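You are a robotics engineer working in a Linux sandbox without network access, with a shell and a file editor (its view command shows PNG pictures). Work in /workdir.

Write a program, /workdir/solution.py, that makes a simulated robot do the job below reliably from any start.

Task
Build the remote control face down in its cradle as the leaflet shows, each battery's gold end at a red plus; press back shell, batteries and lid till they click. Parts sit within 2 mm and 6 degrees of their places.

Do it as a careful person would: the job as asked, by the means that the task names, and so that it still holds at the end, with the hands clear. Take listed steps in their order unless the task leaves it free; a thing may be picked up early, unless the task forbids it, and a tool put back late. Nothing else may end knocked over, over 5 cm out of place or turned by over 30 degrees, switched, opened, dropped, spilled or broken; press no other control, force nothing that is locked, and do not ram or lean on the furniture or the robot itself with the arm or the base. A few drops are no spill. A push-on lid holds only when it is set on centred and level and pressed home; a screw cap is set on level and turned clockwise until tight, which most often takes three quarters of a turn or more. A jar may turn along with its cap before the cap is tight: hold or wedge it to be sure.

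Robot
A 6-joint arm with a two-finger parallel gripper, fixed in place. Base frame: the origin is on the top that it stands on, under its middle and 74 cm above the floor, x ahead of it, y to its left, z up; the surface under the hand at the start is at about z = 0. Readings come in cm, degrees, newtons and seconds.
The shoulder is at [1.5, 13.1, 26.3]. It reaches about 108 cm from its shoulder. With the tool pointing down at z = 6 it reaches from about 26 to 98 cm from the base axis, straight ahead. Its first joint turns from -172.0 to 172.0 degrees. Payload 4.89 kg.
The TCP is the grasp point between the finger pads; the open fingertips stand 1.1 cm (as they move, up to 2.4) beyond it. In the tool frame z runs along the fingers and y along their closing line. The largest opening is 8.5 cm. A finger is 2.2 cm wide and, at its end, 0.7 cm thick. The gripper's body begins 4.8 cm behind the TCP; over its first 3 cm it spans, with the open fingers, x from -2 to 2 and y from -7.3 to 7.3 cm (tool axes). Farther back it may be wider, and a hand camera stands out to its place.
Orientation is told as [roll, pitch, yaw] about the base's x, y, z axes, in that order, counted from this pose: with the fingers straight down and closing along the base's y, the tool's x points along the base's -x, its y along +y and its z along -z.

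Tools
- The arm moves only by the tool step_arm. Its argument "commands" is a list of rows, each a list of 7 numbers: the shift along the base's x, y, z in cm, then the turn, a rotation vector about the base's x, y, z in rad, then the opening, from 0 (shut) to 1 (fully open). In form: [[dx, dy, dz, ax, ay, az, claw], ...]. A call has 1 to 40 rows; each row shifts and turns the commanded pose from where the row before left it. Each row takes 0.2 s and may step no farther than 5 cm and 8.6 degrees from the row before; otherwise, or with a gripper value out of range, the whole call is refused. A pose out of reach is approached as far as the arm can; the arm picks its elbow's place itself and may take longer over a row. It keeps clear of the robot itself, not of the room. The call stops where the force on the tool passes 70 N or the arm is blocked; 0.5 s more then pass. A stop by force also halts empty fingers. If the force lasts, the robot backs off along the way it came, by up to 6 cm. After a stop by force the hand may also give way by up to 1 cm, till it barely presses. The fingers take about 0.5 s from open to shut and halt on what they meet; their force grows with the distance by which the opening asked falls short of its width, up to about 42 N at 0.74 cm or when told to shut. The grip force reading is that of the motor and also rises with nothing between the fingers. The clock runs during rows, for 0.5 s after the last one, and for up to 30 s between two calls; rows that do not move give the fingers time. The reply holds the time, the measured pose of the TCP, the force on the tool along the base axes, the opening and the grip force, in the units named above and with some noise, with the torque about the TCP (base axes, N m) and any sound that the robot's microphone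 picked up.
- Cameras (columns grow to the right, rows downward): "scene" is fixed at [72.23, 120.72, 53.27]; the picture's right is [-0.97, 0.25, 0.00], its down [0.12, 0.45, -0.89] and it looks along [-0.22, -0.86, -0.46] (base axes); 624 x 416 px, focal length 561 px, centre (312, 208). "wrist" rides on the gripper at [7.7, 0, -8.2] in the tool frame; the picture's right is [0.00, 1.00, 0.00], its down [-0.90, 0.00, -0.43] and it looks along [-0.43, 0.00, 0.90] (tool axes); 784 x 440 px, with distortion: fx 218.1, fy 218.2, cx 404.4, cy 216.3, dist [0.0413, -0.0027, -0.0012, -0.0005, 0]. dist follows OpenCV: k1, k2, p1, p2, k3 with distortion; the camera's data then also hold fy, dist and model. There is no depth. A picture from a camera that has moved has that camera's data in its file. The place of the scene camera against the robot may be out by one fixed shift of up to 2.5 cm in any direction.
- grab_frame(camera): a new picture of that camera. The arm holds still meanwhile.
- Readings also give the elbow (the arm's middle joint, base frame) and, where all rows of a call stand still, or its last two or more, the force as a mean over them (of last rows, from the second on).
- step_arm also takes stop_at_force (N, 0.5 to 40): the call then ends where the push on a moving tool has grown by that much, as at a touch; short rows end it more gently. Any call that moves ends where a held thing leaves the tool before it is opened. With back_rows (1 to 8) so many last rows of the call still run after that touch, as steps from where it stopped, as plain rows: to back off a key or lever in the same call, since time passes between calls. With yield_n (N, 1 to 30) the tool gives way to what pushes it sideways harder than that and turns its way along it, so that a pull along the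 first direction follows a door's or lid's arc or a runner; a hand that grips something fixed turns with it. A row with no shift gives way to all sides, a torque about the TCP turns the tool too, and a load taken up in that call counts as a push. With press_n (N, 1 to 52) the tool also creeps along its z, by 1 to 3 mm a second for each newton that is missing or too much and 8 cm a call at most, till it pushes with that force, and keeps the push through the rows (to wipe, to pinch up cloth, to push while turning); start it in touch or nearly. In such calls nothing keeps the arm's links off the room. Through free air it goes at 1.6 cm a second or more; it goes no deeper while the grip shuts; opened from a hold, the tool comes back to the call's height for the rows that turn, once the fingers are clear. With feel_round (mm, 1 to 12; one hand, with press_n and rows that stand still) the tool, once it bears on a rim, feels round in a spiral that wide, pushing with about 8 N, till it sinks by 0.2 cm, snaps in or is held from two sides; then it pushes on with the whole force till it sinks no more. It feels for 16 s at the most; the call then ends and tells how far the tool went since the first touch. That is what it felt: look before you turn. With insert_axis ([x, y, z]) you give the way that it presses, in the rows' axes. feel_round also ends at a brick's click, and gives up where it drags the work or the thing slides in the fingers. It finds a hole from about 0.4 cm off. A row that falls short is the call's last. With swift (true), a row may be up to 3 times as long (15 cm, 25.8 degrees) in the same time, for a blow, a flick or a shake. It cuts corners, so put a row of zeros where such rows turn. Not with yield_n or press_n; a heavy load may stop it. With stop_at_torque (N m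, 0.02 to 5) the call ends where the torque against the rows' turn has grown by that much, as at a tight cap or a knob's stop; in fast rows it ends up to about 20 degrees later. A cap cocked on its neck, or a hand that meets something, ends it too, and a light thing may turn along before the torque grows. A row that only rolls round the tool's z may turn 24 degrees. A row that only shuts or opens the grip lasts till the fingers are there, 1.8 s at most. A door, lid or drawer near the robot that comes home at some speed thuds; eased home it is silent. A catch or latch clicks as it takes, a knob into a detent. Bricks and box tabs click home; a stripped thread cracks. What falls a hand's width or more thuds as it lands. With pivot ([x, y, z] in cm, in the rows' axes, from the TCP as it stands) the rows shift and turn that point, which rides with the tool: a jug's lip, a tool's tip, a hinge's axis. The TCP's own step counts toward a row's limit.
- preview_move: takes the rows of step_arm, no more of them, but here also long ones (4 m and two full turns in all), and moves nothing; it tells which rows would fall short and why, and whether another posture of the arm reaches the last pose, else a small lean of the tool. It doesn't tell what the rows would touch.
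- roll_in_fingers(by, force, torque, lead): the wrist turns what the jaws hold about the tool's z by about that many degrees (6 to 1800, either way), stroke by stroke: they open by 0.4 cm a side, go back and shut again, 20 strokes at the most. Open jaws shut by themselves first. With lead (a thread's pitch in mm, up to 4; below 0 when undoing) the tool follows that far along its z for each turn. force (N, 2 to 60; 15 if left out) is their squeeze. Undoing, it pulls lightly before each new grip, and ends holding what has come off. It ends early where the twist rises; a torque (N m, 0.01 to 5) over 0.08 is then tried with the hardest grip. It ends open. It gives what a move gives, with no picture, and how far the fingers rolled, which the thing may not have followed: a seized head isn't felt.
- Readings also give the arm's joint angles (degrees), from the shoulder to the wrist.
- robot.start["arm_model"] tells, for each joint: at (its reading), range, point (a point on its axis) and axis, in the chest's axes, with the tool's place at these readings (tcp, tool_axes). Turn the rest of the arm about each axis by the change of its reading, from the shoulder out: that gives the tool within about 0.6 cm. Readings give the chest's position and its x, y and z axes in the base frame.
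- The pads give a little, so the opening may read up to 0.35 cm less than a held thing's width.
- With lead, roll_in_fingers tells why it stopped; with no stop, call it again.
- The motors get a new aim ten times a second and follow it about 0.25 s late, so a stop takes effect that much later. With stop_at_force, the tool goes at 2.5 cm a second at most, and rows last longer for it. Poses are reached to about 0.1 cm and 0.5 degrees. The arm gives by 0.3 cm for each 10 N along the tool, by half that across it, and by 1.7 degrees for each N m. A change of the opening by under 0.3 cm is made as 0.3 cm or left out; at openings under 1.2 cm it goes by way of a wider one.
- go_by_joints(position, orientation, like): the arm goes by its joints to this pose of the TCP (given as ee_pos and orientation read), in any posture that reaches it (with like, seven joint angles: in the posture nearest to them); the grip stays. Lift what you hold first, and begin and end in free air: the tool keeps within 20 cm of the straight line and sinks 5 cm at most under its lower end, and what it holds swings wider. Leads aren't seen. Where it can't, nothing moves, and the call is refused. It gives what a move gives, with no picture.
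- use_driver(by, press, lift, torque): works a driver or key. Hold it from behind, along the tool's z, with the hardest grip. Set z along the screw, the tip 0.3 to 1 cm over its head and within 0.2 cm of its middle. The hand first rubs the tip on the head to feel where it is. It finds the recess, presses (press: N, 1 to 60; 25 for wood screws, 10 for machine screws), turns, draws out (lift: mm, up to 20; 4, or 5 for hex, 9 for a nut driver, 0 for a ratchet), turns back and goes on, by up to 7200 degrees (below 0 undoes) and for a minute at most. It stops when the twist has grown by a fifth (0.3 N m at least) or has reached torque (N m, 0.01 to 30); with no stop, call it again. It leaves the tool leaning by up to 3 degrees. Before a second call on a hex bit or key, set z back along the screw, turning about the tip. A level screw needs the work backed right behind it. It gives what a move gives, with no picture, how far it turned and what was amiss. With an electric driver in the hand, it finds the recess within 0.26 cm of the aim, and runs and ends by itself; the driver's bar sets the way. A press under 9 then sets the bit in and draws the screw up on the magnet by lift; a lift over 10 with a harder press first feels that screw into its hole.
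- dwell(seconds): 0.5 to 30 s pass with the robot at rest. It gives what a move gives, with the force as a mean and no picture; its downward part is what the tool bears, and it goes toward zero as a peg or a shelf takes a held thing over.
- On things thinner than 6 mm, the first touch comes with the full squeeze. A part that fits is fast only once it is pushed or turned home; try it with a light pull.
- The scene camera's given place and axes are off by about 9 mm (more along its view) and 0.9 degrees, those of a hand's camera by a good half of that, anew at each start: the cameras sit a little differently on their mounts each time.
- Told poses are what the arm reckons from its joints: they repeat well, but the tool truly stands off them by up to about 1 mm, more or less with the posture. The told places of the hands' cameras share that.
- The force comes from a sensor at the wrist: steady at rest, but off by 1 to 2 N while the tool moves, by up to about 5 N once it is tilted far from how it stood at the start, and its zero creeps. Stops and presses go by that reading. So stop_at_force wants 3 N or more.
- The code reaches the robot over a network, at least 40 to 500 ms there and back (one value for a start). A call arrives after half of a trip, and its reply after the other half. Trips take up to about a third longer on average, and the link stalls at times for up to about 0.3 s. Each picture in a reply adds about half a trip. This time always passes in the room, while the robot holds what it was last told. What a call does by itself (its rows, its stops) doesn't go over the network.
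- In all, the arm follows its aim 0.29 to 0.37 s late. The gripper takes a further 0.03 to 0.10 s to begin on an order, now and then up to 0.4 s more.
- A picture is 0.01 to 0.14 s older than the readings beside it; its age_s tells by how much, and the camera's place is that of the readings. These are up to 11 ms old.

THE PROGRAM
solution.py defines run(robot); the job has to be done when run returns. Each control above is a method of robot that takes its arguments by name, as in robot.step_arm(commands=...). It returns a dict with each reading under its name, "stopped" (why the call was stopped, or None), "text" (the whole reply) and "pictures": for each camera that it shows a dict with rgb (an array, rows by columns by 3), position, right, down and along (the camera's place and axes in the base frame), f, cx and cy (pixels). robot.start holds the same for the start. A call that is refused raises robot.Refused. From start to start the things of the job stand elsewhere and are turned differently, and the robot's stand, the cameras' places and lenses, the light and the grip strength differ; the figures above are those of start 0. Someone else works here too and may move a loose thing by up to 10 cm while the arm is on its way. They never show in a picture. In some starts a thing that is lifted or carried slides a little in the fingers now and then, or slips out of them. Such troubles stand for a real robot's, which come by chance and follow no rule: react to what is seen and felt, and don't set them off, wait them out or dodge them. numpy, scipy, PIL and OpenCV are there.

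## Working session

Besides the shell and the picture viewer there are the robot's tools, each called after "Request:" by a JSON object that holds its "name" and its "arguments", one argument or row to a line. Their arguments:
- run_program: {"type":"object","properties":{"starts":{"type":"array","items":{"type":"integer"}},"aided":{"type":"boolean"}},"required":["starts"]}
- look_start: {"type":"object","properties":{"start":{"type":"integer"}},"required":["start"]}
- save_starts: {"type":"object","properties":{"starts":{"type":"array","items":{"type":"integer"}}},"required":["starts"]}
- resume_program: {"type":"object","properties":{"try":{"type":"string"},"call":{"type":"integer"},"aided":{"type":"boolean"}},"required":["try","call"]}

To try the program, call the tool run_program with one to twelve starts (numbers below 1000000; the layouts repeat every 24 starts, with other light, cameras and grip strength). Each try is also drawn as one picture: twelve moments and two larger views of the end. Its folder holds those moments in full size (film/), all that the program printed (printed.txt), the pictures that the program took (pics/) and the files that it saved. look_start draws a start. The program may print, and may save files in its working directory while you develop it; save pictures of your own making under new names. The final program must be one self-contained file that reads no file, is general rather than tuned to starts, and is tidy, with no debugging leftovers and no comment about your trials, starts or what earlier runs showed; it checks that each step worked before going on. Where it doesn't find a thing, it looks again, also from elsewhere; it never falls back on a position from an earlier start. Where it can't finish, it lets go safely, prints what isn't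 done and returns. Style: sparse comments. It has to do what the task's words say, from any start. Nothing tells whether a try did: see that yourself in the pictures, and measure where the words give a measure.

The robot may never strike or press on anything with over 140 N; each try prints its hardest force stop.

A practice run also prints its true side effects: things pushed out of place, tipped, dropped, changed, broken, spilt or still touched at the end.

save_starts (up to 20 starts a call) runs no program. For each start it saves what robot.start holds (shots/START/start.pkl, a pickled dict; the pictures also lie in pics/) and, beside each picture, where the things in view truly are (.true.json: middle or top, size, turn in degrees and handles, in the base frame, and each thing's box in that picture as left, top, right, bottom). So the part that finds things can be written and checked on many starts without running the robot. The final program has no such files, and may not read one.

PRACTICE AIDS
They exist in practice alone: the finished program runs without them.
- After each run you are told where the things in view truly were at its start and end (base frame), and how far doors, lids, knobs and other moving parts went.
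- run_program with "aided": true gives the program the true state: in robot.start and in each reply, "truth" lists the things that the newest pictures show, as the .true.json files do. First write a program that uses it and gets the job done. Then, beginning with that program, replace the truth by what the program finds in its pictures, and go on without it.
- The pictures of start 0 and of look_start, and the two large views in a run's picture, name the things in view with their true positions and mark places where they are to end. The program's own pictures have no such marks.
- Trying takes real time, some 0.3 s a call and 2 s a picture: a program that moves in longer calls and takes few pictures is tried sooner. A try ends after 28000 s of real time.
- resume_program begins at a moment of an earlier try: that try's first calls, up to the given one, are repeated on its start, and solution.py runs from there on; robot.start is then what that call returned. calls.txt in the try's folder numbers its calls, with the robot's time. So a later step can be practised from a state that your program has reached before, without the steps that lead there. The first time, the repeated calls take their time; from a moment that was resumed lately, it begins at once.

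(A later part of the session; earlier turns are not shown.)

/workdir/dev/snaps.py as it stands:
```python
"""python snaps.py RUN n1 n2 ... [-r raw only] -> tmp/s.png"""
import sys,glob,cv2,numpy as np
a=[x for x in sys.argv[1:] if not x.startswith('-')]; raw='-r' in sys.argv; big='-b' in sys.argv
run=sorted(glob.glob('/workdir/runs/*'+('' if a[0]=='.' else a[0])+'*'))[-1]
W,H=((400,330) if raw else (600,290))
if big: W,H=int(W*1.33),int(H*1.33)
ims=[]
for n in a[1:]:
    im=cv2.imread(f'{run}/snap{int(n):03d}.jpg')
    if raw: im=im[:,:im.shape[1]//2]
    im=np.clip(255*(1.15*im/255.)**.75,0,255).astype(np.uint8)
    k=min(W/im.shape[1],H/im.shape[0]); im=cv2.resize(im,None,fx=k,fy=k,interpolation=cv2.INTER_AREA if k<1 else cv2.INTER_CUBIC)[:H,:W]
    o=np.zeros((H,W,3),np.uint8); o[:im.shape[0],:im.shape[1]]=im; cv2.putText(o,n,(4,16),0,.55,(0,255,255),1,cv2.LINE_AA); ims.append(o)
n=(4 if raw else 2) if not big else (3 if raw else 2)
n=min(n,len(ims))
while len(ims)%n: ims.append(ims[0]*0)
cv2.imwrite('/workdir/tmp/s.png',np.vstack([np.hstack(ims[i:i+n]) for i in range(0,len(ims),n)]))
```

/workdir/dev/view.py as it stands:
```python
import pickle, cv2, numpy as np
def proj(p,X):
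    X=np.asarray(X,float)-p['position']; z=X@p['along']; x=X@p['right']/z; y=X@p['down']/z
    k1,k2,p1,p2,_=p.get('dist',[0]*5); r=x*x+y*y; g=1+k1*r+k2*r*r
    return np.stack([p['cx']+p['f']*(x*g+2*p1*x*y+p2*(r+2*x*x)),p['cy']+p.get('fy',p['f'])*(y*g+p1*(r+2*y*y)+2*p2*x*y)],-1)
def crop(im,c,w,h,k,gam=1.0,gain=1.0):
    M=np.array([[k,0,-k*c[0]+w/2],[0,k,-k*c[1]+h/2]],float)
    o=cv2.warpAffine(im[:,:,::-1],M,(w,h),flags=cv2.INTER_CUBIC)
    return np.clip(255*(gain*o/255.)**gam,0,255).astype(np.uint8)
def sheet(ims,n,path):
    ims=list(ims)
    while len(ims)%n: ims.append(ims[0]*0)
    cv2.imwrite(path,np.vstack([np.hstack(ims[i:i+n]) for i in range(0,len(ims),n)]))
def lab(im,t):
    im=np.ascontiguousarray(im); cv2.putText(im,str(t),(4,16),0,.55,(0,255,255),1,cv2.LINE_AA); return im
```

```bash
cd /workdir; cat src/d_fit.py src/g_find.py
```

```text
from c_parts import *  # dev


# ---------------------------------------------------------------- fitting shapes to pictures

def blur(image, sigma):
    return cv2.GaussianBlur(image, (0, 0), sigma, borderType=cv2.BORDER_REPLICATE)


def total(image):
    return image[..., 0] + image[..., 1] + image[..., 2]


class Eye:
    """The hand camera's lens, and the correction of its told place."""

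    def __init__(self, picture):
        self.f = np.array([picture['f'], picture.get('fy', picture['f'])])
        self.centre = np.array([picture['cx'], picture['cy']])
        self.dist = picture.get('dist', np.zeros(5))
        self.fix = np.eye(4)
        self.softness = 0.9
        self.table = None

    def pixels(self, x, y):
        k1, k2, p1, p2, k3 = (float(k) for k in self.dist)
        r = np.minimum(x * x + y * y, 9)
        g = 1 + r * (k1 + r * (k2 + r * k3))
        return (self.centre[0] + self.f[0] * (x * g + 2 * p1 * x * y + p2 * (r + 2 * x * x)),
                self.centre[1] + self.f[1] * (y * g + p1 * (r + 2 * y * y) + 2 * p2 * x * y))


class View:
    """A picture, with what of the hand stands in it."""

    def __init__(self, eye, picture, tool=None, hand=()):
        self.eye, self.rgb, self.tool, self.hand, self.cover = eye, picture['rgb'], tool, list(hand), None
        axes = np.c_[picture['right'], picture['down'], picture['along']]
        self.told = pose(picture['position'], Rotation.from_matrix(axes).as_matrix())

    @property
    def lens(self):
        return self.told @ self.eye.fix

    def project(self, points):
        q = apply(inv(self.lens), points)
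        z = np.maximum(q[..., 2], 1e-3)
        return self.eye.pixels(q[..., 0] / z, q[..., 1] / z)

    def clear_of_hand(self, points):
        if self.cover is None:
            hand = [(s, inv(self.lens) @ T) for s, T in self.hand]
            self.cover = render(hand, 100.0, np.array([200.0, 110.0]), (400, 220))[0] > 0
        q = apply(inv(self.lens), points)
        q = np.clip(100 * q[..., :2] / np.maximum(q[..., 2:], 1e-3) + (200.5, 110.5), 0, (399, 219)).astype(int)
        return ~self.cover[q[..., 1], q[..., 0]]

    def sample(self, u, v, soften=0.0):
        image = self.rgb.astype(np.float32)
        u, v = u.astype(np.float32), v.astype(np.float32)
        h, w = image.shape[:2]
        return (cv2.remap(blur(image, soften) if soften else image, u, v, cv2.INTER_CUBIC, None, cv2.BORDER_REPLICATE),
                (u > 1) & (v > 1) & (u < w - 2) & (v < h - 2))


class Patch:
    """The undistorted part of a view round some points, at a given zoom."""

    def __init__(self, view, points, zoom, margin=14):
        eye = view.eye
        self.view, self.f = view, eye.f[0] * zoom
        q = apply(inv(view.lens), points)
        q = np.clip(q[:, :2] / np.maximum(q[:, 2:], 0.5), (-1.8, -1.0), (1.7, 1.0)) * self.f
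        self.centre = margin - q.min(0)
        self.size = tuple(int(n) for n in np.ptp(q, axis=0) + 2 * margin)
        self.x, self.y = np.meshgrid(*[(np.arange(n) - c) / self.f for n, c in zip(self.size, self.centre)])
        soften = max(0.5, 0.9 / zoom)
        self.sigma = zoom * np.hypot(soften, eye.softness)
        self.image, self.valid = view.sample(*eye.pixels(self.x, self.y), soften)
        if view.hand:
            self.valid &= self.draw(view.hand)[0] == 0
        self.reach = np.ones((2 * int(1.7 * self.sigma) + 1,) * 2, np.uint8)
        self.inner = cv2.erode(self.valid.astype(np.uint8), self.reach) > 0

    def draw(self, bodies):
        back = inv(self.view.lens)
        return render([(s, back @ T) for s, T in bodies], self.f, self.centre, self.size)

    def colours(self, tone):
        """The colour that each tone has, locally, in the picture."""
        h, w = tone.shape
        cell = int(3 * self.sigma) + 1
        rows, columns = h // cell + 1, w // cell + 1
        rank = np.cumsum(np.bincount(tone.ravel()) > 0) - 1
        count = rank[-1] + 1
        key = ((rank[tone] * rows + (np.arange(h) // cell)[:, None]) * columns + np.arange(w) // cell).ravel()
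        edge = np.zeros((h, w), np.float32)
        edge[1:-1, 1:-1] = (tone[1:-1, 2:] != tone[1:-1, :-2]) | (tone[2:, 1:-1] != tone[:-2, 1:-1])
        weight = self.valid * np.exp(-5 * self.sigma * blur(edge, self.sigma)) + 1e-9

        def local(values):
            sums = np.bincount(key, values.ravel(), count * rows * columns).astype(np.float32)
            sums = sums.reshape(count, rows, columns)
            wide = cv2.sepFilter2D(sums.reshape(-1, columns), -1, np.float32([0.4, 1, 0.4]), np.float32([1]))
            wide = wide.reshape(sums.shape)
            out = wide + 1e-4 * sums.sum((1, 2), keepdims=True)
            out[:, 1:] += 0.4 * wide[:, :-1]
            out[:, :-1] += 0.4 * wide[:, 1:]
            return out.ravel()

        norm = local(weight) + 1e-12
        means = np.stack([local(weight * self.image[..., c]) / norm for c in range(3)], -1)
        return means[key].reshape(h, w, 3)

    def compare(self, bodies):
        """Draws the bodies in the picture's own colours; gives the slopes and weights for moving the first."""
        tone, near = self.draw(bodies)
        mine = (tone > 0) & (tone <= len(bodies[0][0].paints))
        paint = self.colours(tone)
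        front = cv2.dilate(near, self.reach)
        own = cv2.dilate(near * mine, self.reach)
        dx, dy = np.zeros_like(paint), np.zeros_like(paint)
        dx[:, 1:-1] = (paint[:, 2:] - paint[:, :-2]) * (tone[:, 2:] != tone[:, :-2])[..., None]
        dy[1:-1] = (paint[2:] - paint[:-2]) * (tone[2:] != tone[:-2])[..., None]
        dx, dy = blur(dx, self.sigma) / 2, blur(dy, self.sigma) / 2
        steep = total(dx * dx + dy * dy) * self.sigma ** 2
        rest = self.image - blur(paint, self.sigma)
        dx, dy, rest = (q - cv2.blur(q, (2 * int(3 * self.sigma) + 1,) * 2) for q in (dx, dy, rest))
        noise = blur(total(rest * rest), 1.5 * self.sigma)
        weight = 1 / (6 + noise + 0.12 * blur(steep, 1.5 * self.sigma)) / self.sigma ** 2
        use = self.inner & (own > 0) & (own > 0.998 * front) & (steep > 0.3)
        self.tone, self.mine, self.paint = tone, mine, paint
        return use, own[use], dx[use], dy[use], rest[use], weight[use]

    def equations(self, bodies):
        """Normal equations for a small twist of the first body, in the lens's axes."""
        use, near, dx, dy, rest, weight = self.compare(bodies)
        x, y, zero = self.x[use], self.y[use], np.zeros(len(near))
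        du = self.f * np.c_[near, zero, -x * near, -x * y, 1 + x * x, -y]
        dv = self.f * np.c_[zero, near, -y * near, -1 - y * y, x * y, x]
        xx, xy, yy = (weight * total(q) for q in (dx * dx, dx * dy, dy * dy))
        H = du.T @ (xx[:, None] * du + xy[:, None] * dv) + dv.T @ (xy[:, None] * du + yy[:, None] * dv)
        g = du.T @ (weight * total(dx * rest)) + dv.T @ (weight * total(dy * rest))
        return H, -g


def refine(shape, T, views, others=(), zooms=(0.5, 1, 2), slack=(1, 1, 1, 0.5, 0.5, 0.5), prior=None, rounds=5):
    """Moves the shape till its edges lie on those in the views. slack: how far it may stray from prior, own axes."""
    prior = T if prior is None else prior
    hold = np.diag(1 / np.square(slack))
    for zoom in zooms:
        patches = [Patch(v, apply(T, shape.corners), zoom) for v in views]
        for _ in range(rounds):
            H, g = hold.copy(), -hold @ twist_of(inv(prior) @ T)
            for patch in patches:
                A = adjoint(inv(patch.view.lens) @ T)
                h, b = patch.equations([(shape, T), *others])
                H, g = H + A.T @ h @ A, g + A.T @ b
            step = np.linalg.solve(H, g) * 1.3
            moved = nudged(T, step)
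            far = np.abs(apply(moved, shape.corners) - apply(T, shape.corners)).max()
            T = moved
            if far < 0.012 / zoom:
                break
    return T


def calibrate(eye, bodies, views, others=(), zooms=(0.5, 1, 2), rounds=4, doubt=0.1):
    """Corrects the camera's place on the hand and the poses of level (shape, pose) bodies; doubt is in their heights."""
    poses, levels = [T for _, T in bodies], [flat(*T[:3, 3], yaw_of(T)) for _, T in bodies]
    hold = 1 / np.square([0.4, 0.4, 0.7] + [0.012] * 3 + [3, 3, doubt, 1e-4, 1e-4, 0.3] * len(bodies))
    for zoom in np.repeat(zooms, rounds):
        H = np.diag(hold)
        g = -hold * np.concatenate([twist_of(eye.fix)] + [twist_of(inv(L) @ T) for L, T in zip(levels, poses)])
        placed = [(s, T) for (s, _), T in zip(bodies, poses)]
        for i, (shape, T) in enumerate(placed):
            for view in views:
                patch = Patch(view, apply(T, shape.corners), zoom)
                h, b = patch.equations([placed[i], *placed[:i], *placed[i + 1:], *others])
                J = np.zeros((6, len(g)))
                J[:, :6], J[:, 6 * i + 6:6 * i + 12] = -np.eye(6), adjoint(inv(view.lens) @ T)
                H, g = H + J.T @ h @ J, g + J.T @ b
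        step = np.linalg.solve(H, g).reshape(-1, 6) * 1.3
        eye.fix, poses = nudged(eye.fix, step[0]), [nudged(T, d) for T, d in zip(poses, step[1:])]
    return poses
from f_world import *  # dev


# ---------------------------------------------------------------- finding shapes in pictures

# Log brightness, red - blue and green - magenta against the table top, then the spreads of brightness and of hue.
PAINTS = {
    'table': (0, 0, 0, 0.45, 0.06), 'wood': (0.15, 0.93, 0.05, 0.45, 0.1), 'slate': (-0.35, 0.15, 0.01, 0.4, 0.05),
    'white': (0.55, 0.31, 0, 0.35, 0.05), 'grey': (0.3, 0.2, 0, 0.3, 0.05), 'black': (-1.2, 0.28, 0, 0.5, 0.12),
    'navy': (-0.5, -0.29, 0.03, 0.4, 0.1), 'orange': (-0.1, 1.65, -0.05, 0.4, 0.2), 'green': (-0.55, 0, 0.66, 0.4, 0.14),
    'ruby': (-1.3, 0.95, -0.38, 0.5, 0.22), 'pink': (0.1, 0.85, -0.36, 0.3, 0.1), 'gold': (-0.3, 1.6, 0.4, 0.6, 0.22),
    'yellow': (0.35, 1.8, 0.55, 0.3, 0.22), 'red': (-0.1, 1.1, -0.38, 0.5, 0.25), 'steel': (0.2, 0.3, 0, 0.6, 0.07)}
GROUNDS = ('table', 'wood', 'slate', 'white', 'black')
OPPONENT = np.float32([[1 / 3, 1 / 3, 1 / 3], [1, 0, -1], [-0.5, 1, -0.5]])


def tints(image):
    return cv2.transform(np.log(np.maximum(image, 0) + 6), OPPONENT)


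def table_tint(view):
    """The blue of the table top as this camera shows it."""
    t = tints(blur(view.rgb.astype(np.float32), 1.5))[:240:3, ::3].reshape(-1, 3)
    t = t[t[:, 0] > np.median(t[:, 0]) - 0.7]
    blue = np.percentile(t[:, 1], 6)
    for _ in range(4):
        tint = np.median(t[np.abs(t[:, 1] - blue) < 0.09], 0)
        blue = tint[1]
    return tint


def misfit(tint, paint):
    *mean, bright, hue = PAINTS[paint]
    d = (tint - np.float32(mean)) / np.float32([bright, hue, 0.7 * hue])
    return 3 * np.log1p(total(d * d) / 5) + np.float32(np.log(bright * hue * hue))


def edges(tint):
    """Edge directions as doubled-angle vectors, near unit length where the edge is clear."""
    tint = blur(tint * np.float32([1, 0.6, 0.6]), 0.8)
    gx, gy = (cv2.Sobel(tint, -1, *d, scale=0.125) for d in ((1, 0), (0, 1)))
    xx, yy = total(gx * gx), total(gy * gy)
    return np.dstack([xx - yy, 2 * total(gx * gy)]) / (xx + yy + 0.03 ** 2)[..., None]


class Plan:
    """A view redrawn from straight above, on a level grid round a point."""

    def __init__(self, view, spot, half, scale, known=()):
        self.spot, self.scale, self.n = spot, scale, int(half * scale)
        offset = view.lens[:3, 3] - spot
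        self.back = inv(pose(view.lens[:3, 3], np.diag([1.0, -1, -1])))
        self.f, self.centre = scale * offset[2], self.n + scale * offset[:2] * (1, -1)
        self.drift = -scale * offset[:2] * (1, -1) / offset[2]
        steps = np.arange(-self.n, self.n + 1) / scale
        self.points = spot + np.dstack([*np.meshgrid(steps, -steps), np.zeros((len(steps),) * 2)])
        detail = view.eye.f[0] / np.linalg.norm(offset) / scale
        image, self.valid = view.sample(*view.project(self.points), max(0.6, 0.45 * detail))
        self.tone, _ = render([(s, self.back @ T) for s, T in known], self.f, self.centre, self.valid.shape)
        self.known = np.array(['table'] + [p for s, _ in known for p in s.paints])
        self.valid &= view.clear_of_hand(self.points) & ~self.expects('print')
        self.tint = tints(image) - view.eye.table
        self.edges = edges(self.tint) * cv2.erode(self.valid.astype(np.uint8), np.ones((5, 5)))[..., None]
        self.grounds = {p: misfit(self.tint, p) for p in GROUNDS}
        if known:
            for p in set(self.known[np.unique(self.tone)]) - {'white', 'black', 'print'} | set(GROUNDS[:3]):
                self.grounds[p] = misfit(self.tint, p) + (3 if p in GROUNDS else 30) * ~self.expects(p)

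    def expects(self, paint):
        return cv2.dilate((self.known == paint)[self.tone].astype(np.uint8), np.ones((5, 5))) > 0

    def odds(self, paint):
        """From -1 to 1, how much more a pixel looks like the paint than like a background."""
        rival = np.min([m for p, m in self.grounds.items() if p != paint], 0)
        odds = np.tanh(0.4 * (rival - misfit(self.tint, paint))) * self.valid
        if paint == 'ruby':
            odds = np.maximum(odds, 0.7 * self.odds('white'))  # it glares
        return np.where(self.expects(paint), np.minimum(odds, 0), odds).astype(np.float32)

    def seek(self, shape):
        self.shape, self.paints = shape, sorted(set(shape.paints) - {'steel'})
        odds = [self.odds(p) for p in self.paints]
        self.cues = [*odds, np.maximum(odds[self.paints.index(shape.lead)], 0), *cv2.split(self.edges)]
        self.index = np.array([-1] + [self.paints.index(p) if p != 'steel' else -1 for p in shape.paints])
        return self

    def match(self, T, reach):
        """The shape's score for shifts from T of up to reach pixels."""
        shape, P = self.shape, self.back @ T
        q = apply(P, shape.corners)
        q = self.f * q[:, :2] / q[:, 2:] + self.centre
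        low = np.floor(q.min(0)).astype(int) - 5
        w, h = np.ceil(q.max(0)).astype(int) + 6 - low
        tone, near = render([(shape, P)], self.f, self.centre - low, (w, h))
        inside = tone > 0
        look = np.float32([(0, 0, 0)] + [PAINTS[p][:3] for p in shape.paints])
        look[shape.tones + 1, 0] += 0.35 * (shape.normal @ T[2, :3] - 1)
        tint = look[tone]
        tint[inside, 0] -= np.minimum(0.6 * (1 / near[inside] - 1 / near.max()), 0.3)
        outline = edges(tint)
        masks = [(self.index[tone] == i).astype(np.float32) for i in range(len(self.paints))]
        shares = [m.sum() ** 0.5 for m in masks]
        grown = cv2.dilate(inside.astype(np.float32), None)
        hull = cv2.fillConvexPoly(0 * grown, cv2.convexHull(cv2.findNonZero(grown)), 1)
        ring, holes = cv2.dilate(hull, np.ones((7, 7))) - hull, hull - grown
        stencil = [m / max(s * sum(shares), 1) for m, s in zip(masks, shares)] \
            + [-0.7 * ring / ring.sum() - 0.5 * holes / (holes.sum() + 0.03 * hull.sum())] \
            + list(cv2.split(outline / (outline ** 2).sum()))
        score = 0
        for cue, weights in zip(self.cues, stencil):
            window = cv2.warpAffine(cue, np.float32([[1, 0, reach - low[0]], [0, 1, reach - low[1]]]),
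                                    (w + 2 * reach, h + 2 * reach), flags=cv2.INTER_NEAREST)
            score = score + cv2.matchTemplate(window, weights, cv2.TM_CCORR)
        return score / 2


def spots(shape, views, height, size, scale, half, known=()):
    """Places where the views show a blot of the shape's leading paint, best first."""
    found = []
    for view in views:
        plan = Plan(view, np.r_[(view.lens[:3, 3] + 0.3 * half * view.lens[:3, 2])[:2], height], half, scale, known)
        odds = np.maximum(plan.odds(shape.lead), 0)
        blot = blur(odds, size * scale) - blur(odds + 0.3 * ~plan.valid.astype(bool), 2.2 * size * scale).astype(np.float32)
        peaks = (blot >= cv2.dilate(blot, np.ones((2 * int(1.5 * size * scale) + 1,) * 2))) & (blot > 0.02)
        found += zip(blot[peaks], plan.points[peaks])
    kept = []
    for _, p in sorted(found, key=lambda f: -f[0]):
        if all(np.linalg.norm(p - q) > 2 * size + 1 for q in kept):
            kept.append(p)
    return kept


def search(shape, turns, spot, views, reach, scale, rises=(0,), known=()):
    """For each orientation, the best pose near spot and its score; best first."""
    half = reach + np.linalg.norm(shape.high - shape.middle) + 2
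    plans = [Plan(view, spot, half, scale, known).seek(shape) for view in views]
    n, found = int(reach * scale), []
    shifts = np.round([[p.drift * dz for p in plans] for dz in rises]).astype(int)
    extra = int(np.abs(shifts).max())
    for R in turns:
        T = pose(spot - R @ shape.middle, R)
        maps = [p.match(T, n + extra) for p in plans]
        scores = np.array([sum(m[y:y + 2 * n + 1, x:x + 2 * n + 1] for m, (x, y) in zip(maps, row + extra))
                           for row in shifts]) / len(plans)
        k, i, j = np.unravel_index(scores.argmax(), scores.shape)
        found.append((scores.max(), pose(((j - n) / scale, (n - i) / scale, rises[k])) @ T))
    return sorted(found, key=lambda f: -f[0])


def spins(step, middle=0.0, span=360):
    return [turn('z', middle + a) for a in np.arange(-span / 2, span / 2, step) + step / 2]


def leaflet_feet(views, middle, yaw):
    """Poses of the leaflets near a place, told by the straight white edge that each stands on."""
    scale = 2
    plans = [Plan(view, np.r_[middle[:2], 0], 90, scale) for view in views]
    seen = [p.valid * (np.hypot(*(p.points - v.lens[:3, 3]).T[:2]).T < 1.3 * v.lens[2, 3]) for p, v in zip(plans, views)]
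    blue = sum(s * np.clip(p.tint[..., 1] / 0.12 - 1, -1, 1) for p, s in zip(plans, seen)) / np.maximum(sum(seen), 1)
    white = sum(s * p.odds('white') for p, s in zip(plans, seen)) / np.maximum(sum(seen), 1)
    steps = np.arange(-26 * scale, 26 * scale + 1) / scale
    grid = np.stack(np.meshgrid(steps, -steps), -1)
    angles, scores = yaw + np.arange(-30, 31, 2), []
    for angle in angles:
        x, y = (grid @ turn('z', angle)[:2, :2]).transpose(2, 0, 1)
        sheet, before = (np.abs(x) < 21) & (y > 0) & (y < 1.6), (np.abs(x) < 21) & (y < 0) & (y > -1.6)
        beside = (np.abs(np.abs(x) - 23) < 2) & (y > 0) & (y < 1.6)
        scores.append(cv2.filter2D(white, -1, 0.4 * (sheet / sheet.sum() - before / before.sum()))
                      - cv2.filter2D(blue, -1, 0.2 * beside / beside.sum()))
    scores, points, found = np.array(scores), plans[0].points, []
    scores[:, (points - middle) @ turn('z', yaw)[:, 1] < 6] = 0
    while scores.max() > 0.45 and len(found) < 4:
        k, i, j = np.unravel_index(scores.argmax(), scores.shape)
        found.append(flat(*points[i, j], angles[k]))
        scores[:, np.linalg.norm(points - points[i, j], axis=2) < 38] = 0
    return found
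```

```bash
cd /workdir; dev/L 029_start48 | cut -c1-220; dev/S 029
```

```text
stock [[filter .64] [circuit b .96] [battery l .97] [front she .85] [back shel .84] [display .94] [display f .46] [key mat .58] [rocker .52] [power key .69] [infrared  .70] [first bat .51] [second ba .44]]
== checkpoint front_shell call 27
inspect front shell .95 (54.97 52.32 -.07 y114.9 t0.7) # 1
take front shell .88 (54.98 52.35 -.06 y114.8 t0.0) .03 .08
at grip [.00 .03 .03] None
gripped 5.47 5.46 18.90 [.30 -.20 .30]
hold .63 [.00 .00 -.05] [-.01 .01 .00] 5.47 18.90 # 2 # 3
put (-.01 -.02 -.06 y0.2 t0.0) -.10 [-.60 -.90 2.80]
sighted .80 (.01 -.02 .00 y0.3 t0.0) # 4
touch .01
touch .00
touch -.02
gauge 10 -.02 [-.01 .00 -.07 -.05 -.04 .21] (-.04 .01 1.58 y-.2 t0.0)
== checkpoint display_frame call 103
inspect display frame .62 (75.61 41.15 1.51 y42.1 t0.8) # 5
take display frame .57 (75.60 41.13 1.51 y-138.0 t0.0) .03 .05
at grip [.01 .01 -.03] None
gripped 4.01 4.00 18.80 [-.20 -.30 .00]
hold .34 [.00 .01 .41] [-.04 -.01 .00] 4.01 19.30 # 6 # 7
put (.03 -.01 .21 y-.2 t0.0) .21 [.30 .10 .40]
sighted .63 (.05 .02 .00 y-.5 t0.0) # 8
touch .04
== checkpoint display call 146
inspect display .83 (70.29 46.44 1.49 y-133.2 t0.6) # 9
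take display .83 (70.28 46.43 1.49 y-133.0 t0.0) .02 .18
at grip [.00 .01 -.02] None
gripped 3.48 3.48 18.90 [-.20 -.70 .50]
hold .54 [-.01 .00 .50] [.00 .00 .00] 3.48 18.90 # 10 # 11
put (.01 .01 .53 y-.0 t0.2) .49 [.30 -.40 .50]
sighted .78 (.04 .02 .00 y-.1 t0.0) # 12
touch .03
== checkpoint rocker call 186
inspect rocker .71 (45.65 42.72 .01 y-22.8 t0.5) # 13
take rocker .72 (45.62 42.70 .01 y157.3 t0.0) .04 .06
ground -.03
at grip [-.01 .03 .04] None
gripped 3.65 3.70 5.30 [.80 -.80 .30]
hold .29 [.00 .00 -.36] [-.05 -.02 .00] 3.65 4.80 # 14 # 15
put (.02 .01 .93 y0.2 t0.2) .90 [.30 -.40 .00]
sighted .61 (.03 .01 .00 y-.3 t0.0) # 16
touch .07
== checkpoint power_key call 231
inspect power key .86 (86.79 50.75 .03 y-39.3 t0.7) # 17
shift .99 [(86.56 50.47 2.64 y50.8 t170.0) (36.59 46.50 2.70 y51.8 t170.0) (36.82 46.79 .09 y-38.2 t0.0)]
take power key .80 (86.78 50.70 .03 y-39.1 t0.0) .06 .06
at grip [-.07 .00 .04] None
gripped 1.44 1.44 7.00 [.10 -.50 .90]
inspect power key .83 (36.77 46.76 .01 y-38.1 t1.0) # 18
take power key .87 (36.76 46.76 .01 y141.6 t0.0) .01 .19
ground -.05
at grip [-.06 .01 .03] None
gripped 1.68 1.70 5.30 [.10 -.80 -.30]
hold .32 [.00 .00 2.14] [-.08 -.01 .00] 1.68 5.40 # 19 # 20
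put (-.01 .01 .94 y-.2 t0.1) .91 [.20 -1.20 .30]
sighted .62 (-.01 .03 .00 y-1.1 t0.0) # 21
touch .08
== checkpoint key_mat call 295
inspect key mat .77 (49.66 -.72 -.05 y-85.9 t0.3) # 22
take key mat .76 (49.64 -.74 -.05 y-86.0 t0.0) .03 .13
ground .01
at grip [-.04 .06 .00] None
gripped 5.59 5.60 6.50 [.00 -.40 -.20]
hold .26 [-.01 .00 .81] [-.04 -.05 .00] 5.59 6.90 # 23 # 24
put (.01 -.01 .90 y0.2 t0.2) .88 [.20 -.60 .30]
sighted .54 (.06 .01 .00 y-.9 t0.0) # 25
touch .10
== checkpoint infrared_window call 337
inspect infrared window .77 (29.14 19.98 .01 y19.0 t0.7) # 26
outward (29.15 19.97 .02 y19.0 t0.8) .04
take infrared window .80 (29.18 19.97 .01 y18.8 t0.0) .05 .02
at grip [-.02 -.05 .02] None
gripped .79 .78 23.30 [-.20 -.20 .00]
hold .18 [.00 .00 1.38] [-.06 -.05 .00] .79 22.90 # 27 # 28
put (.01 -.02 .07 y0.2 t0.2) -.10 [-.60 1.20 2.90]
sighted .55 (.02 .00 .00 y0.8 t0.0) # 29
touch .04
== checkpoint circuit_board call 386
inspect circuit board .84 (50.70 15.60 1.58 y-144.6 t0.2) # 30
take circuit board .66 (50.69 15.59 1.58 y-144.6 t0.0) .01 .01
at grip [-.07 .01 .03] None
gripped 1.20 1.18 18.30 [.10 -.70 .30]
hold .40 [.00 .00 .34] [.03 -.05 .00] 1.20 18.10 # 31 # 32
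put (-.01 .02 .02 y-.1 t0.1) -.10 [-.50 -.90 3.80]
sighted .72 (-.04 .03 .00 y0.4 t0.0) # 33
touch .05
touch .06
== checkpoint back_shell call 431
inspect back shell .89 (74.57 57.87 .00 y-119.1 t0.4) # 34
take back shell .90 (74.57 57.86 -.01 y-119.1 t0.0) .02 .05
at grip [-.01 .00 .02] None
gripped 5.52 5.48 18.70 [.50 -.30 .20]
hold .61 [.00 .01 -.04] [-.01 -.02 .00] 5.52 19.00 # 35 # 36
put (-.03 .01 .15 y-.0 t0.1) .02 [.10 -1.10 2.70]
sighted .77 (-.03 .01 .00 y-.1 t0.0) # 37
touch .17
press 15 -.07
heard snap
press 30 -.20
touch .05
plus [[-.34 -.01] [-.01 -.38]]
== checkpoint first_battery call 478
inspect first battery .64 (40.79 15.62 1.48 y30.1 t23.9) # 38
take first battery .70 (40.73 15.62 1.45 y29.1 t0.0) .03 .94
at grip [-.01 .00 .02] None
gripped 1.03 1.02 19.20 [.70 -1.00 -.30]
hold .17 [.00 .00 -.85] [.00 -.05 .00] 1.03 18.40 # 39 # 40
put (.01 .04 1.15 y-.3 t0.4) 1.15 [.40 -.60 .30]
sighted .50 (-.02 .18 .00 y0.2 t0.0) # 41
inspect first battery .59 (53.09 34.32 3.67 y44.9 t3.2) # 42
touch -.28
heard snap
!coax (.00 .24 .00 y0.1 t0.0) -.28
sighted .49 (-.11 .14 .00 y0.3 t0.0) # 43
inspect first battery .53 (53.16 34.39 3.39 y45.8 t97.7) # 44
touch -.44
!coax (-.02 .26 .00 y-.1 t0.0) -.27
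sighted .55 (-.14 .16 .00 y0.2 t0.0) # 45
inspect first battery .57 (53.05 34.17 3.01 y45.4 t67.0) # 46
touch -.57
!coax (-.12 .14 .00 y0.1 t0.0) -.19
sighted .51 (-.15 .12 .00 y0.7 t0.0) # 47
inspect first battery .60 (53.12 34.16 2.98 y47.0 t78.6) # 48
inspect first battery .57 (53.11 34.14 2.98 y46.5 t57.8) # 49
shift inf None
!TROUBLE there is no way to grip the first battery
inspect first battery .60 (53.10 34.18 3.07 y44.8 t9.2) # 50
shift inf None
!TROUBLE there is no way to grip the first battery
inspect first battery .56 (53.08 34.12 3.00 y46.1 t26.7) # 51
shift inf None
!TROUBLE there is no way to grip the first battery
inspect first battery .59 (53.11 34.15 3.06 y45.7 t40.8) # 52
shift inf None
!TROUBLE there is no way to grip the first battery
inspect first battery .59 (53.13 34.17 3.04 y45.9 t53.7) # 53
shift inf None
!TROUBLE there is no way to grip the first battery
inspect first battery .57 (53.11 34.15 3.02 y46.4 t63.1) # 54
shift inf None
!TROUBLE there is no way to grip the first battery
inspect first battery .62 (53.10 34.20 3.10 y44.2 t31.3) # 55
shift inf None
!TROUBLE there is no way to grip the first battery
inspect first battery .57 (53.10 34.15 3.02 y46.3 t59.2) # 56
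shift inf None
!TROUBLE there is no way to grip the first battery
!STOPPED the first battery does not go in
END
48(L0) [power_key] shift; [first_battery] coax (.00 .24 .00 y0.1 t0.0) -.28; coax (-.02 .26 .00 y-.1 t0.0) -.27; coax (-.12 .14 .00 y0.1 t0.0) -.19; shift NONE; TROUBLE there is no way to grip the ; shift NONE; TROUBLE there is no way to grip the ; shift NONE; TROUBLE there is no way to grip the ; shift NONE; TROUBLE there is no way to grip the ; shift NONE; TROUBLE there is no way to grip the ; shift NONE; TROUBLE there is no way to grip the ; shift NONE; TROUBLE there is no way to grip the ; shift NONE; TROUBLE there is no way to grip the ; STOPPED the  does not go in; END;
49(L1) [front_shell] coax (-.15 -.04 .00 y0.1 t0.0) -.02; [key_mat] shift; T:fingers do not get round the ; shift; T:fingers do not get round the ; shift; T:fingers do not get round the ; shift; T:fingers do not get round the ; shift; T:fingers do not get round the ; shift; T:fingers do not get round the ; shift; T:fingers do not get round the ; shift; T:fingers do not get round the ; shift; T:fingers do not get round the ; STOPPED the  does not go in; END;
50(L2) [rocker] shift; [back_shell] T: has slipped out; [first_battery] coax (-.02 .21 .00 y0.5 t0.0) -.18; coax (-.08 .15 .00 y0.1 t0.0) -.30; coax (-.12 .14 .00 y0.3 t0.0) -.24; shift NONE; TROUBLE there is no way to grip the ; shift NONE; TROUBLE there is no way to grip the ; shift NONE; TROUBLE there is no way to grip the ; shift NONE; TROUBLE there is no way to grip the ; shift NONE; TROUBLE there is no way to grip the ; shift NONE; TROUBLE there is no way to grip the ; shift NONE; TROUBLE there is no way to grip the ; shift NONE; TROUBLE there is no way to grip the ; STOPPED the  does not go in; END;
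51(L3) [front_shell] shift NONE; TROUBLE there is no way to grip the ; shift NONE; TROUBLE there is no way to grip the ; shift NONE; TROUBLE there is no way to grip the ; shift NONE; TROUBLE there is no way to grip the ; shift NONE; TROUBLE there is no way to grip the ; shift NONE; TROUBLE there is no way to grip the ; shift NONE; TROUBLE there is no way to grip the ; shift NONE; TROUBLE there is no way to grip the ; shift NONE; TROUBLE there is no way to grip the ; STOPPED the  does not go in; END;
52(L4) [front_shell] stuck .26; [power_key] shift NONE; TROUBLE there is no way to grip the ; shift NONE; TROUBLE there is no way to grip the ; shift NONE; TROUBLE there is no way to grip the ; shift NONE; TROUBLE there is no way to grip the ; shift NONE; TROUBLE there is no way to grip the ; shift NONE; TROUBLE there is no way to grip the ; shift NONE; TROUBLE there is no way to grip the ; shift NONE; TROUBLE there is no way to grip the ; shift NONE; TROUBLE there is no way to grip the ; STOPPED the  does not go in; END;
53(L5) [key_mat] SLID .29 [1.00 -2.70 .45] [-.02 .02 .27]; [infrared_window] T: has slipped out; stuck .50; coax (.17 -.02 .00 y-.4 t0.0) .01; [back_shell] coax (-.03 .06 .00 y-.1 t0.0) -.02; [second_battery] coax (-.02 .18 .00 y0.2 t0.0) -.12; coax (.00 .12 .00 y-.6 t0.0) -.05; coax (.11 .17 .00 y-.1 t0.0) -.07; shift NONE; TROUBLE there is no way to grip the ; shift NONE; TROUBLE there is no way to grip the ; shift NONE; TROUBLE there is no way to grip the ; shift NONE; TROUBLE there is no way to grip the ; shift NONE; TROUBLE there is no way to grip the ; shift NONE; TROUBLE there is no way to grip the ; shift NONE; TROUBLE there is no way to grip the ; shift NONE; TROUBLE there is no way to grip the ; STOPPED the  does not go in; END;
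```

```bash
cd /workdir; python dev/snaps.py 029_start48 39 40 41 42 43 47; grep -n "heard" runs/029_start48/texts.txt | cut -c1-200; dev/L 028_start216 | tail -50 | cut -c1-200; ls runs/029_start48 | head -30
```

```text
471:471 step_arm heard: snap ["joints allow a turn about the tool's z of", 'heard']
529:529 step_arm heard: snap ["joints allow a turn about the tool's z of", 'heard']
press 42 -.12 [-11.10 -4.10 43.60] False
press 52 -.12 [-14.00 -5.40 53.60] False
touch -.13 [-.10 .70 .80]
sighted back shell .76 (.00 .00 -.03 y-.3 t0.2) # 5
== checkpoint first_battery call 520
inspect first battery .65 (40.72 15.59 1.52 y30.6 t34.7) # 6
take first battery .71 (40.66 15.60 1.51 y29.4 t0.0) .02 1.00
at grip [.01 .05 -.03] None
gripped 1.04 1.02 31.00 [-.30 .40 -.10]
hold .24 [.00 .00 -1.03] [.05 .00 .00] 1.04 30.70 # 7 # 8
put False (.00 .00 1.14 y0.1 t0.1) 1.10 [-.50 .50 -.70]
sighted first battery .17 (.31 -.11 -.77 y2.7 t48.2) # 9
touch .35 [-.70 .60 -.30]
press 15 -.50 [-.90 1.00 13.80] False
press 30 -.54 [-6.50 -1.40 31.20] False
press 42 -.55 [-9.40 -.40 43.20] False
press 52 -.56 [-9.80 -2.50 52.30] False
touch -.12 [-.30 .90 .10]
sighted first battery .56 (-.07 .15 -.05 y0.8 t33.4) # 10
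== checkpoint second_battery call 584
inspect second battery .66 (34.63 29.73 .55 y66.2 t7.8) # 11
take second battery .71 (34.63 29.74 .55 y65.2 t0.0) .01 .22
ground -.60
at grip [.01 .08 -.03] None
gripped 1.04 1.02 31.80 [-.40 .30 .10]
hold .18 [.00 .00 .52] [-.01 .01 .00] 1.04 32.50 # 12 # 13
put False (.03 -.02 1.09 y-.2 t0.2) 1.10 [-.60 .60 .40]
sighted second battery .30 (-.28 .02 -.80 y1.8 t74.0) # 14
touch .28 [-.30 .40 .10]
press 15 -.41 [-2.40 .60 16.70] False
press 30 -.43 [-6.70 -.90 31.50] False
press 42 -.44 [-9.30 -2.10 41.70] False
press 52 -.45 [-11.70 -3.40 51.50] False
touch -.11 [-.60 .90 .90]
sighted second battery .51 (.15 .06 .29 y-1.1 t18.5) # 15
== checkpoint battery_lid call 640
inspect battery lid .86 (44.29 7.13 1.65 y-142.6 t2.1) # 16
take battery lid .87 (44.32 7.14 1.68 y-142.5 t0.0) .03 .16
at grip [-.06 -.03 -.02] None
gripped 3.08 3.08 15.90 [.00 .30 .00]
hold .34 [.00 .00 -.44] [.00 -.02 .00] 3.08 16.30 # 17 # 18
put False (.01 .02 .53 y0.2 t0.0) .48 [-.20 .50 .00]
sighted battery lid .34 (.08 .03 .12 y0.1 t2.9) # 19
touch .08 [-.20 .70 .90]
press 15 -.10 [-1.00 -.70 14.90] False
press 30 -.22 [-5.10 -3.30 29.40] False
press 42 -.24 [-8.80 -5.10 42.00] False
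press 52 -.25 [-11.60 -4.10 52.00] False
touch -.06 [-.20 .60 .80]
sighted battery lid .39 (.02 .01 .12 y0.7 t3.0) # 20
calls.txt
ck_back_shell.pkl
ck_circuit_board.pkl
ck_display.pkl
ck_display_frame.pkl
ck_first_battery.pkl
ck_front_shell.pkl
ck_infrared_window.pkl
ck_key_mat.pkl
ck_power_key.pkl
ck_rocker.pkl
film
film.png
log.txt
pics
printed.txt
snap001.jpg
snap002.jpg
snap003.jpg
snap004.jpg
snap005.jpg
snap006.jpg
snap007.jpg
snap008.jpg
snap009.jpg
snap010.jpg
snap011.jpg
snap012.jpg
snap013.jpg
snap014.jpg
```

View /workdir/tmp/s.png

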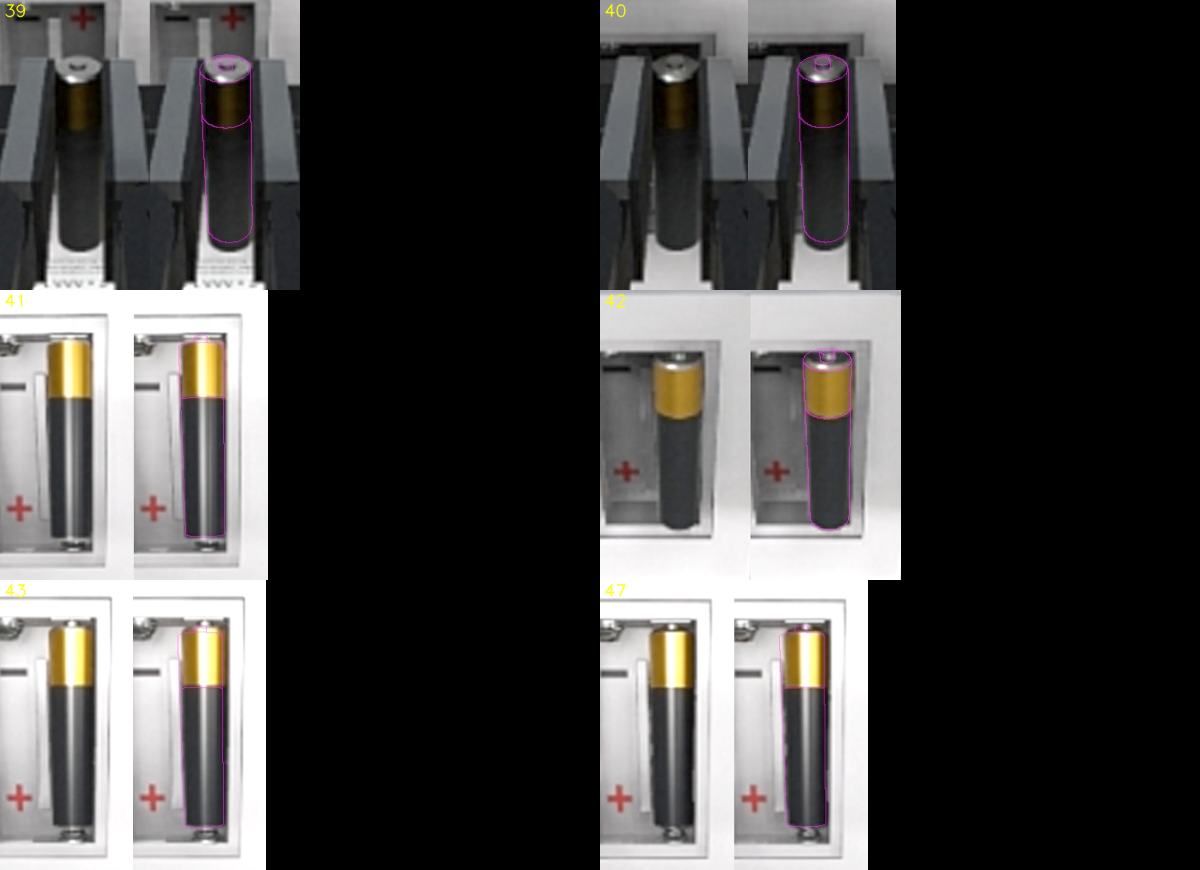

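```bash
cd /workdir; dev/L 029_start49 | sed -n '/checkpoint key_mat/,$p' | head -12 | cut -c1-220; dev/L 029_start51 | head -5| cut -c1-220; dev/L 029_start52 | sed -n '/checkpoint power/,$p' | head -5| cut -c1-220; cat dev/data.py; ls runs/029_start49/pics | tail -3; ls runs/029_start51/pics | tail -3
```

```text
== checkpoint key_mat call 287
inspect key mat .55 (23.99 -22.34 .48 y13.7 t13.4) # 23
shift 1.47 [(24.25 -22.65 3.11 y178.2 t163.3) (64.13 11.02 2.61 y9.1 t170.0) (63.91 10.20 .09 y99.1 t0.0)]
take key mat .51 (24.03 -22.34 .50 y13.8 t14.3) .05 1.12
!TROUBLE the fingers do not get round the key mat
inspect key mat .58 (24.00 -22.34 .46 y14.0 t13.3) # 24
shift 1.47 [(24.26 -22.64 3.09 y178.4 t163.3) (64.13 11.02 2.61 y9.1 t170.0) (63.91 10.20 .09 y99.1 t0.0)]
take key mat .52 (24.03 -22.34 .51 y14.2 t14.2) .06 1.07
!TROUBLE the fingers do not get round the key mat
inspect key mat .58 (23.98 -22.33 .47 y14.4 t13.3) # 25
shift 1.47 [(24.24 -22.63 3.10 y178.9 t163.3) (64.13 11.02 2.61 y9.1 t170.0) (63.91 10.20 .09 y99.1 t0.0)]
take key mat .52 (24.03 -22.34 .49 y14.5 t14.3) .05 1.01
stock [[filter .65] [circuit b .93] [battery l .98] [front she .69] [back shel .68] [display .92] [display f .42] [key mat .46] [rocker .48] [power key .74] [infrared  .57] [first bat .48] [second ba .39]]
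== checkpoint front_shell call 27
inspect front shell .69 (83.73 38.84 1.41 y-136.3 t29.2) # 1
shift inf None
!TROUBLE there is no way to grip the front shell
== checkpoint power_key call 230
inspect power key .72 (68.52 43.52 .50 y84.4 t44.4) # 17
shift inf None
!TROUBLE there is no way to grip the power key
inspect power key .72 (68.50 43.52 .53 y-95.7 t45.0) # 18
import sys; sys.path[:0]=['/workdir/src','/workdir/dev']
from g_find import *
import pickle,glob,time
from view import sheet,lab,crop
np.set_printoptions(precision=2,suppress=True,linewidth=200)
def mkview(eye,pic,width=8.5):
    v=View(eye,pic); v.tool=v.told@inv(MOUNT); v.width=width; v.hand=[(hand_shape(width,.15),v.tool)]; return v
def load(S):
    V,T=pickle.load(open(sorted(glob.glob(f'/workdir/runs/*_start{S}/data.pkl'))[-1],'rb'))
    eye=Eye(V[0]['pic']); out=[]
    for d in V:
        v=mkview(eye,d['pic'],d['width']); v.tag=d['tag']; v.target=d.get('target'); out.append(v)
    eye.table=table_tint(out[0])
    return eye,out,T
def overlay(v,bodies,zoom=3,gain=1.4,size=None,pts=None,margin=14):
    pt=Patch(v,apply(bodies[0][1],bodies[0][0].corners) if pts is None else pts,zoom,margin); t,_=pt.draw(bodies)
    im,_=v.sample(*v.eye.pixels(pt.x,pt.y)); im=np.clip(255*(gain*np.maximum(im[:,:,::-1],0)/255)**.7,0,255).astype(np.uint8)
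    e=np.zeros(t.shape,bool); e[:-1,:-1]=(t[1:,:-1]!=t[:-1,:-1])|(t[:-1,1:]!=t[:-1,:-1])
    im[e]=(.45*im[e]+.55*np.array([255,0,255])).astype(np.uint8)
    if size:
        o=np.zeros((size[1],size[0],3),np.uint8); k=min(1,size[0]/im.shape[1],size[1]/im.shape[0]); im=cv2.resize(im,None,fx=k,fy=k,interpolation=cv2.INTER_AREA)[:size[1],:size[0]]; o[:im.shape[0],:im.shape[1]]=im; im=o
    return im
def pp(T): return '(%.2f %.2f %.2f y%.1f t%.1f)'%(*T[:3,3],yaw_of(T),tilt_of(T))
def loadall(S):
    eye,V,T=load(S)
    st=pickle.load(open(sorted(glob.glob(f'/workdir/runs/*_start{S}/station.pkl'))[-1],'rb'))
    eye.fix=st['fix']; n=sum(v.tag=='station' for v in V)
    st['survey']=[V[n-11]]+V[n-6:n]; st['close']=V[n-10:n-6]; st['over']=V[:n-11]
    st['fixtures']=[(CRADLE,st['cradle']),*zip(TRAYS,st['trays'])]
    return eye,V[n:],T,st
import json
def runpic(run,i):
    f=sorted(glob.glob(f'/workdir/runs/{run}/pics/*wrist.png'))[i]; p=json.load(open(f[:-3]+'json')); p['rgb']=cv2.imread(f)[:,:,::-1].copy(); return p
489_wrist.png
491_wrist.json
491_wrist.png
102_wrist.png
104_wrist.json
104_wrist.png
```

```bash
cd /workdir; python - <<'E'
import cv2,glob,numpy as np
ims=[]
for r,idx in (('029_start49',(-1,-5,-6,-7)),('029_start51',(-1,-2)),('029_start52',(-1,-2))):
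    f=sorted(glob.glob(f'runs/{r}/pics/*wrist.png'))
    for i in idx:
        im=cv2.imread(f[i]); im=im[20:400,200:600] ; ims.append(im)
cv2.imwrite('tmp/s.png',np.vstack([np.hstack(ims[:4]),np.hstack(ims[4:])]))
E
```

```text
(no output)
```

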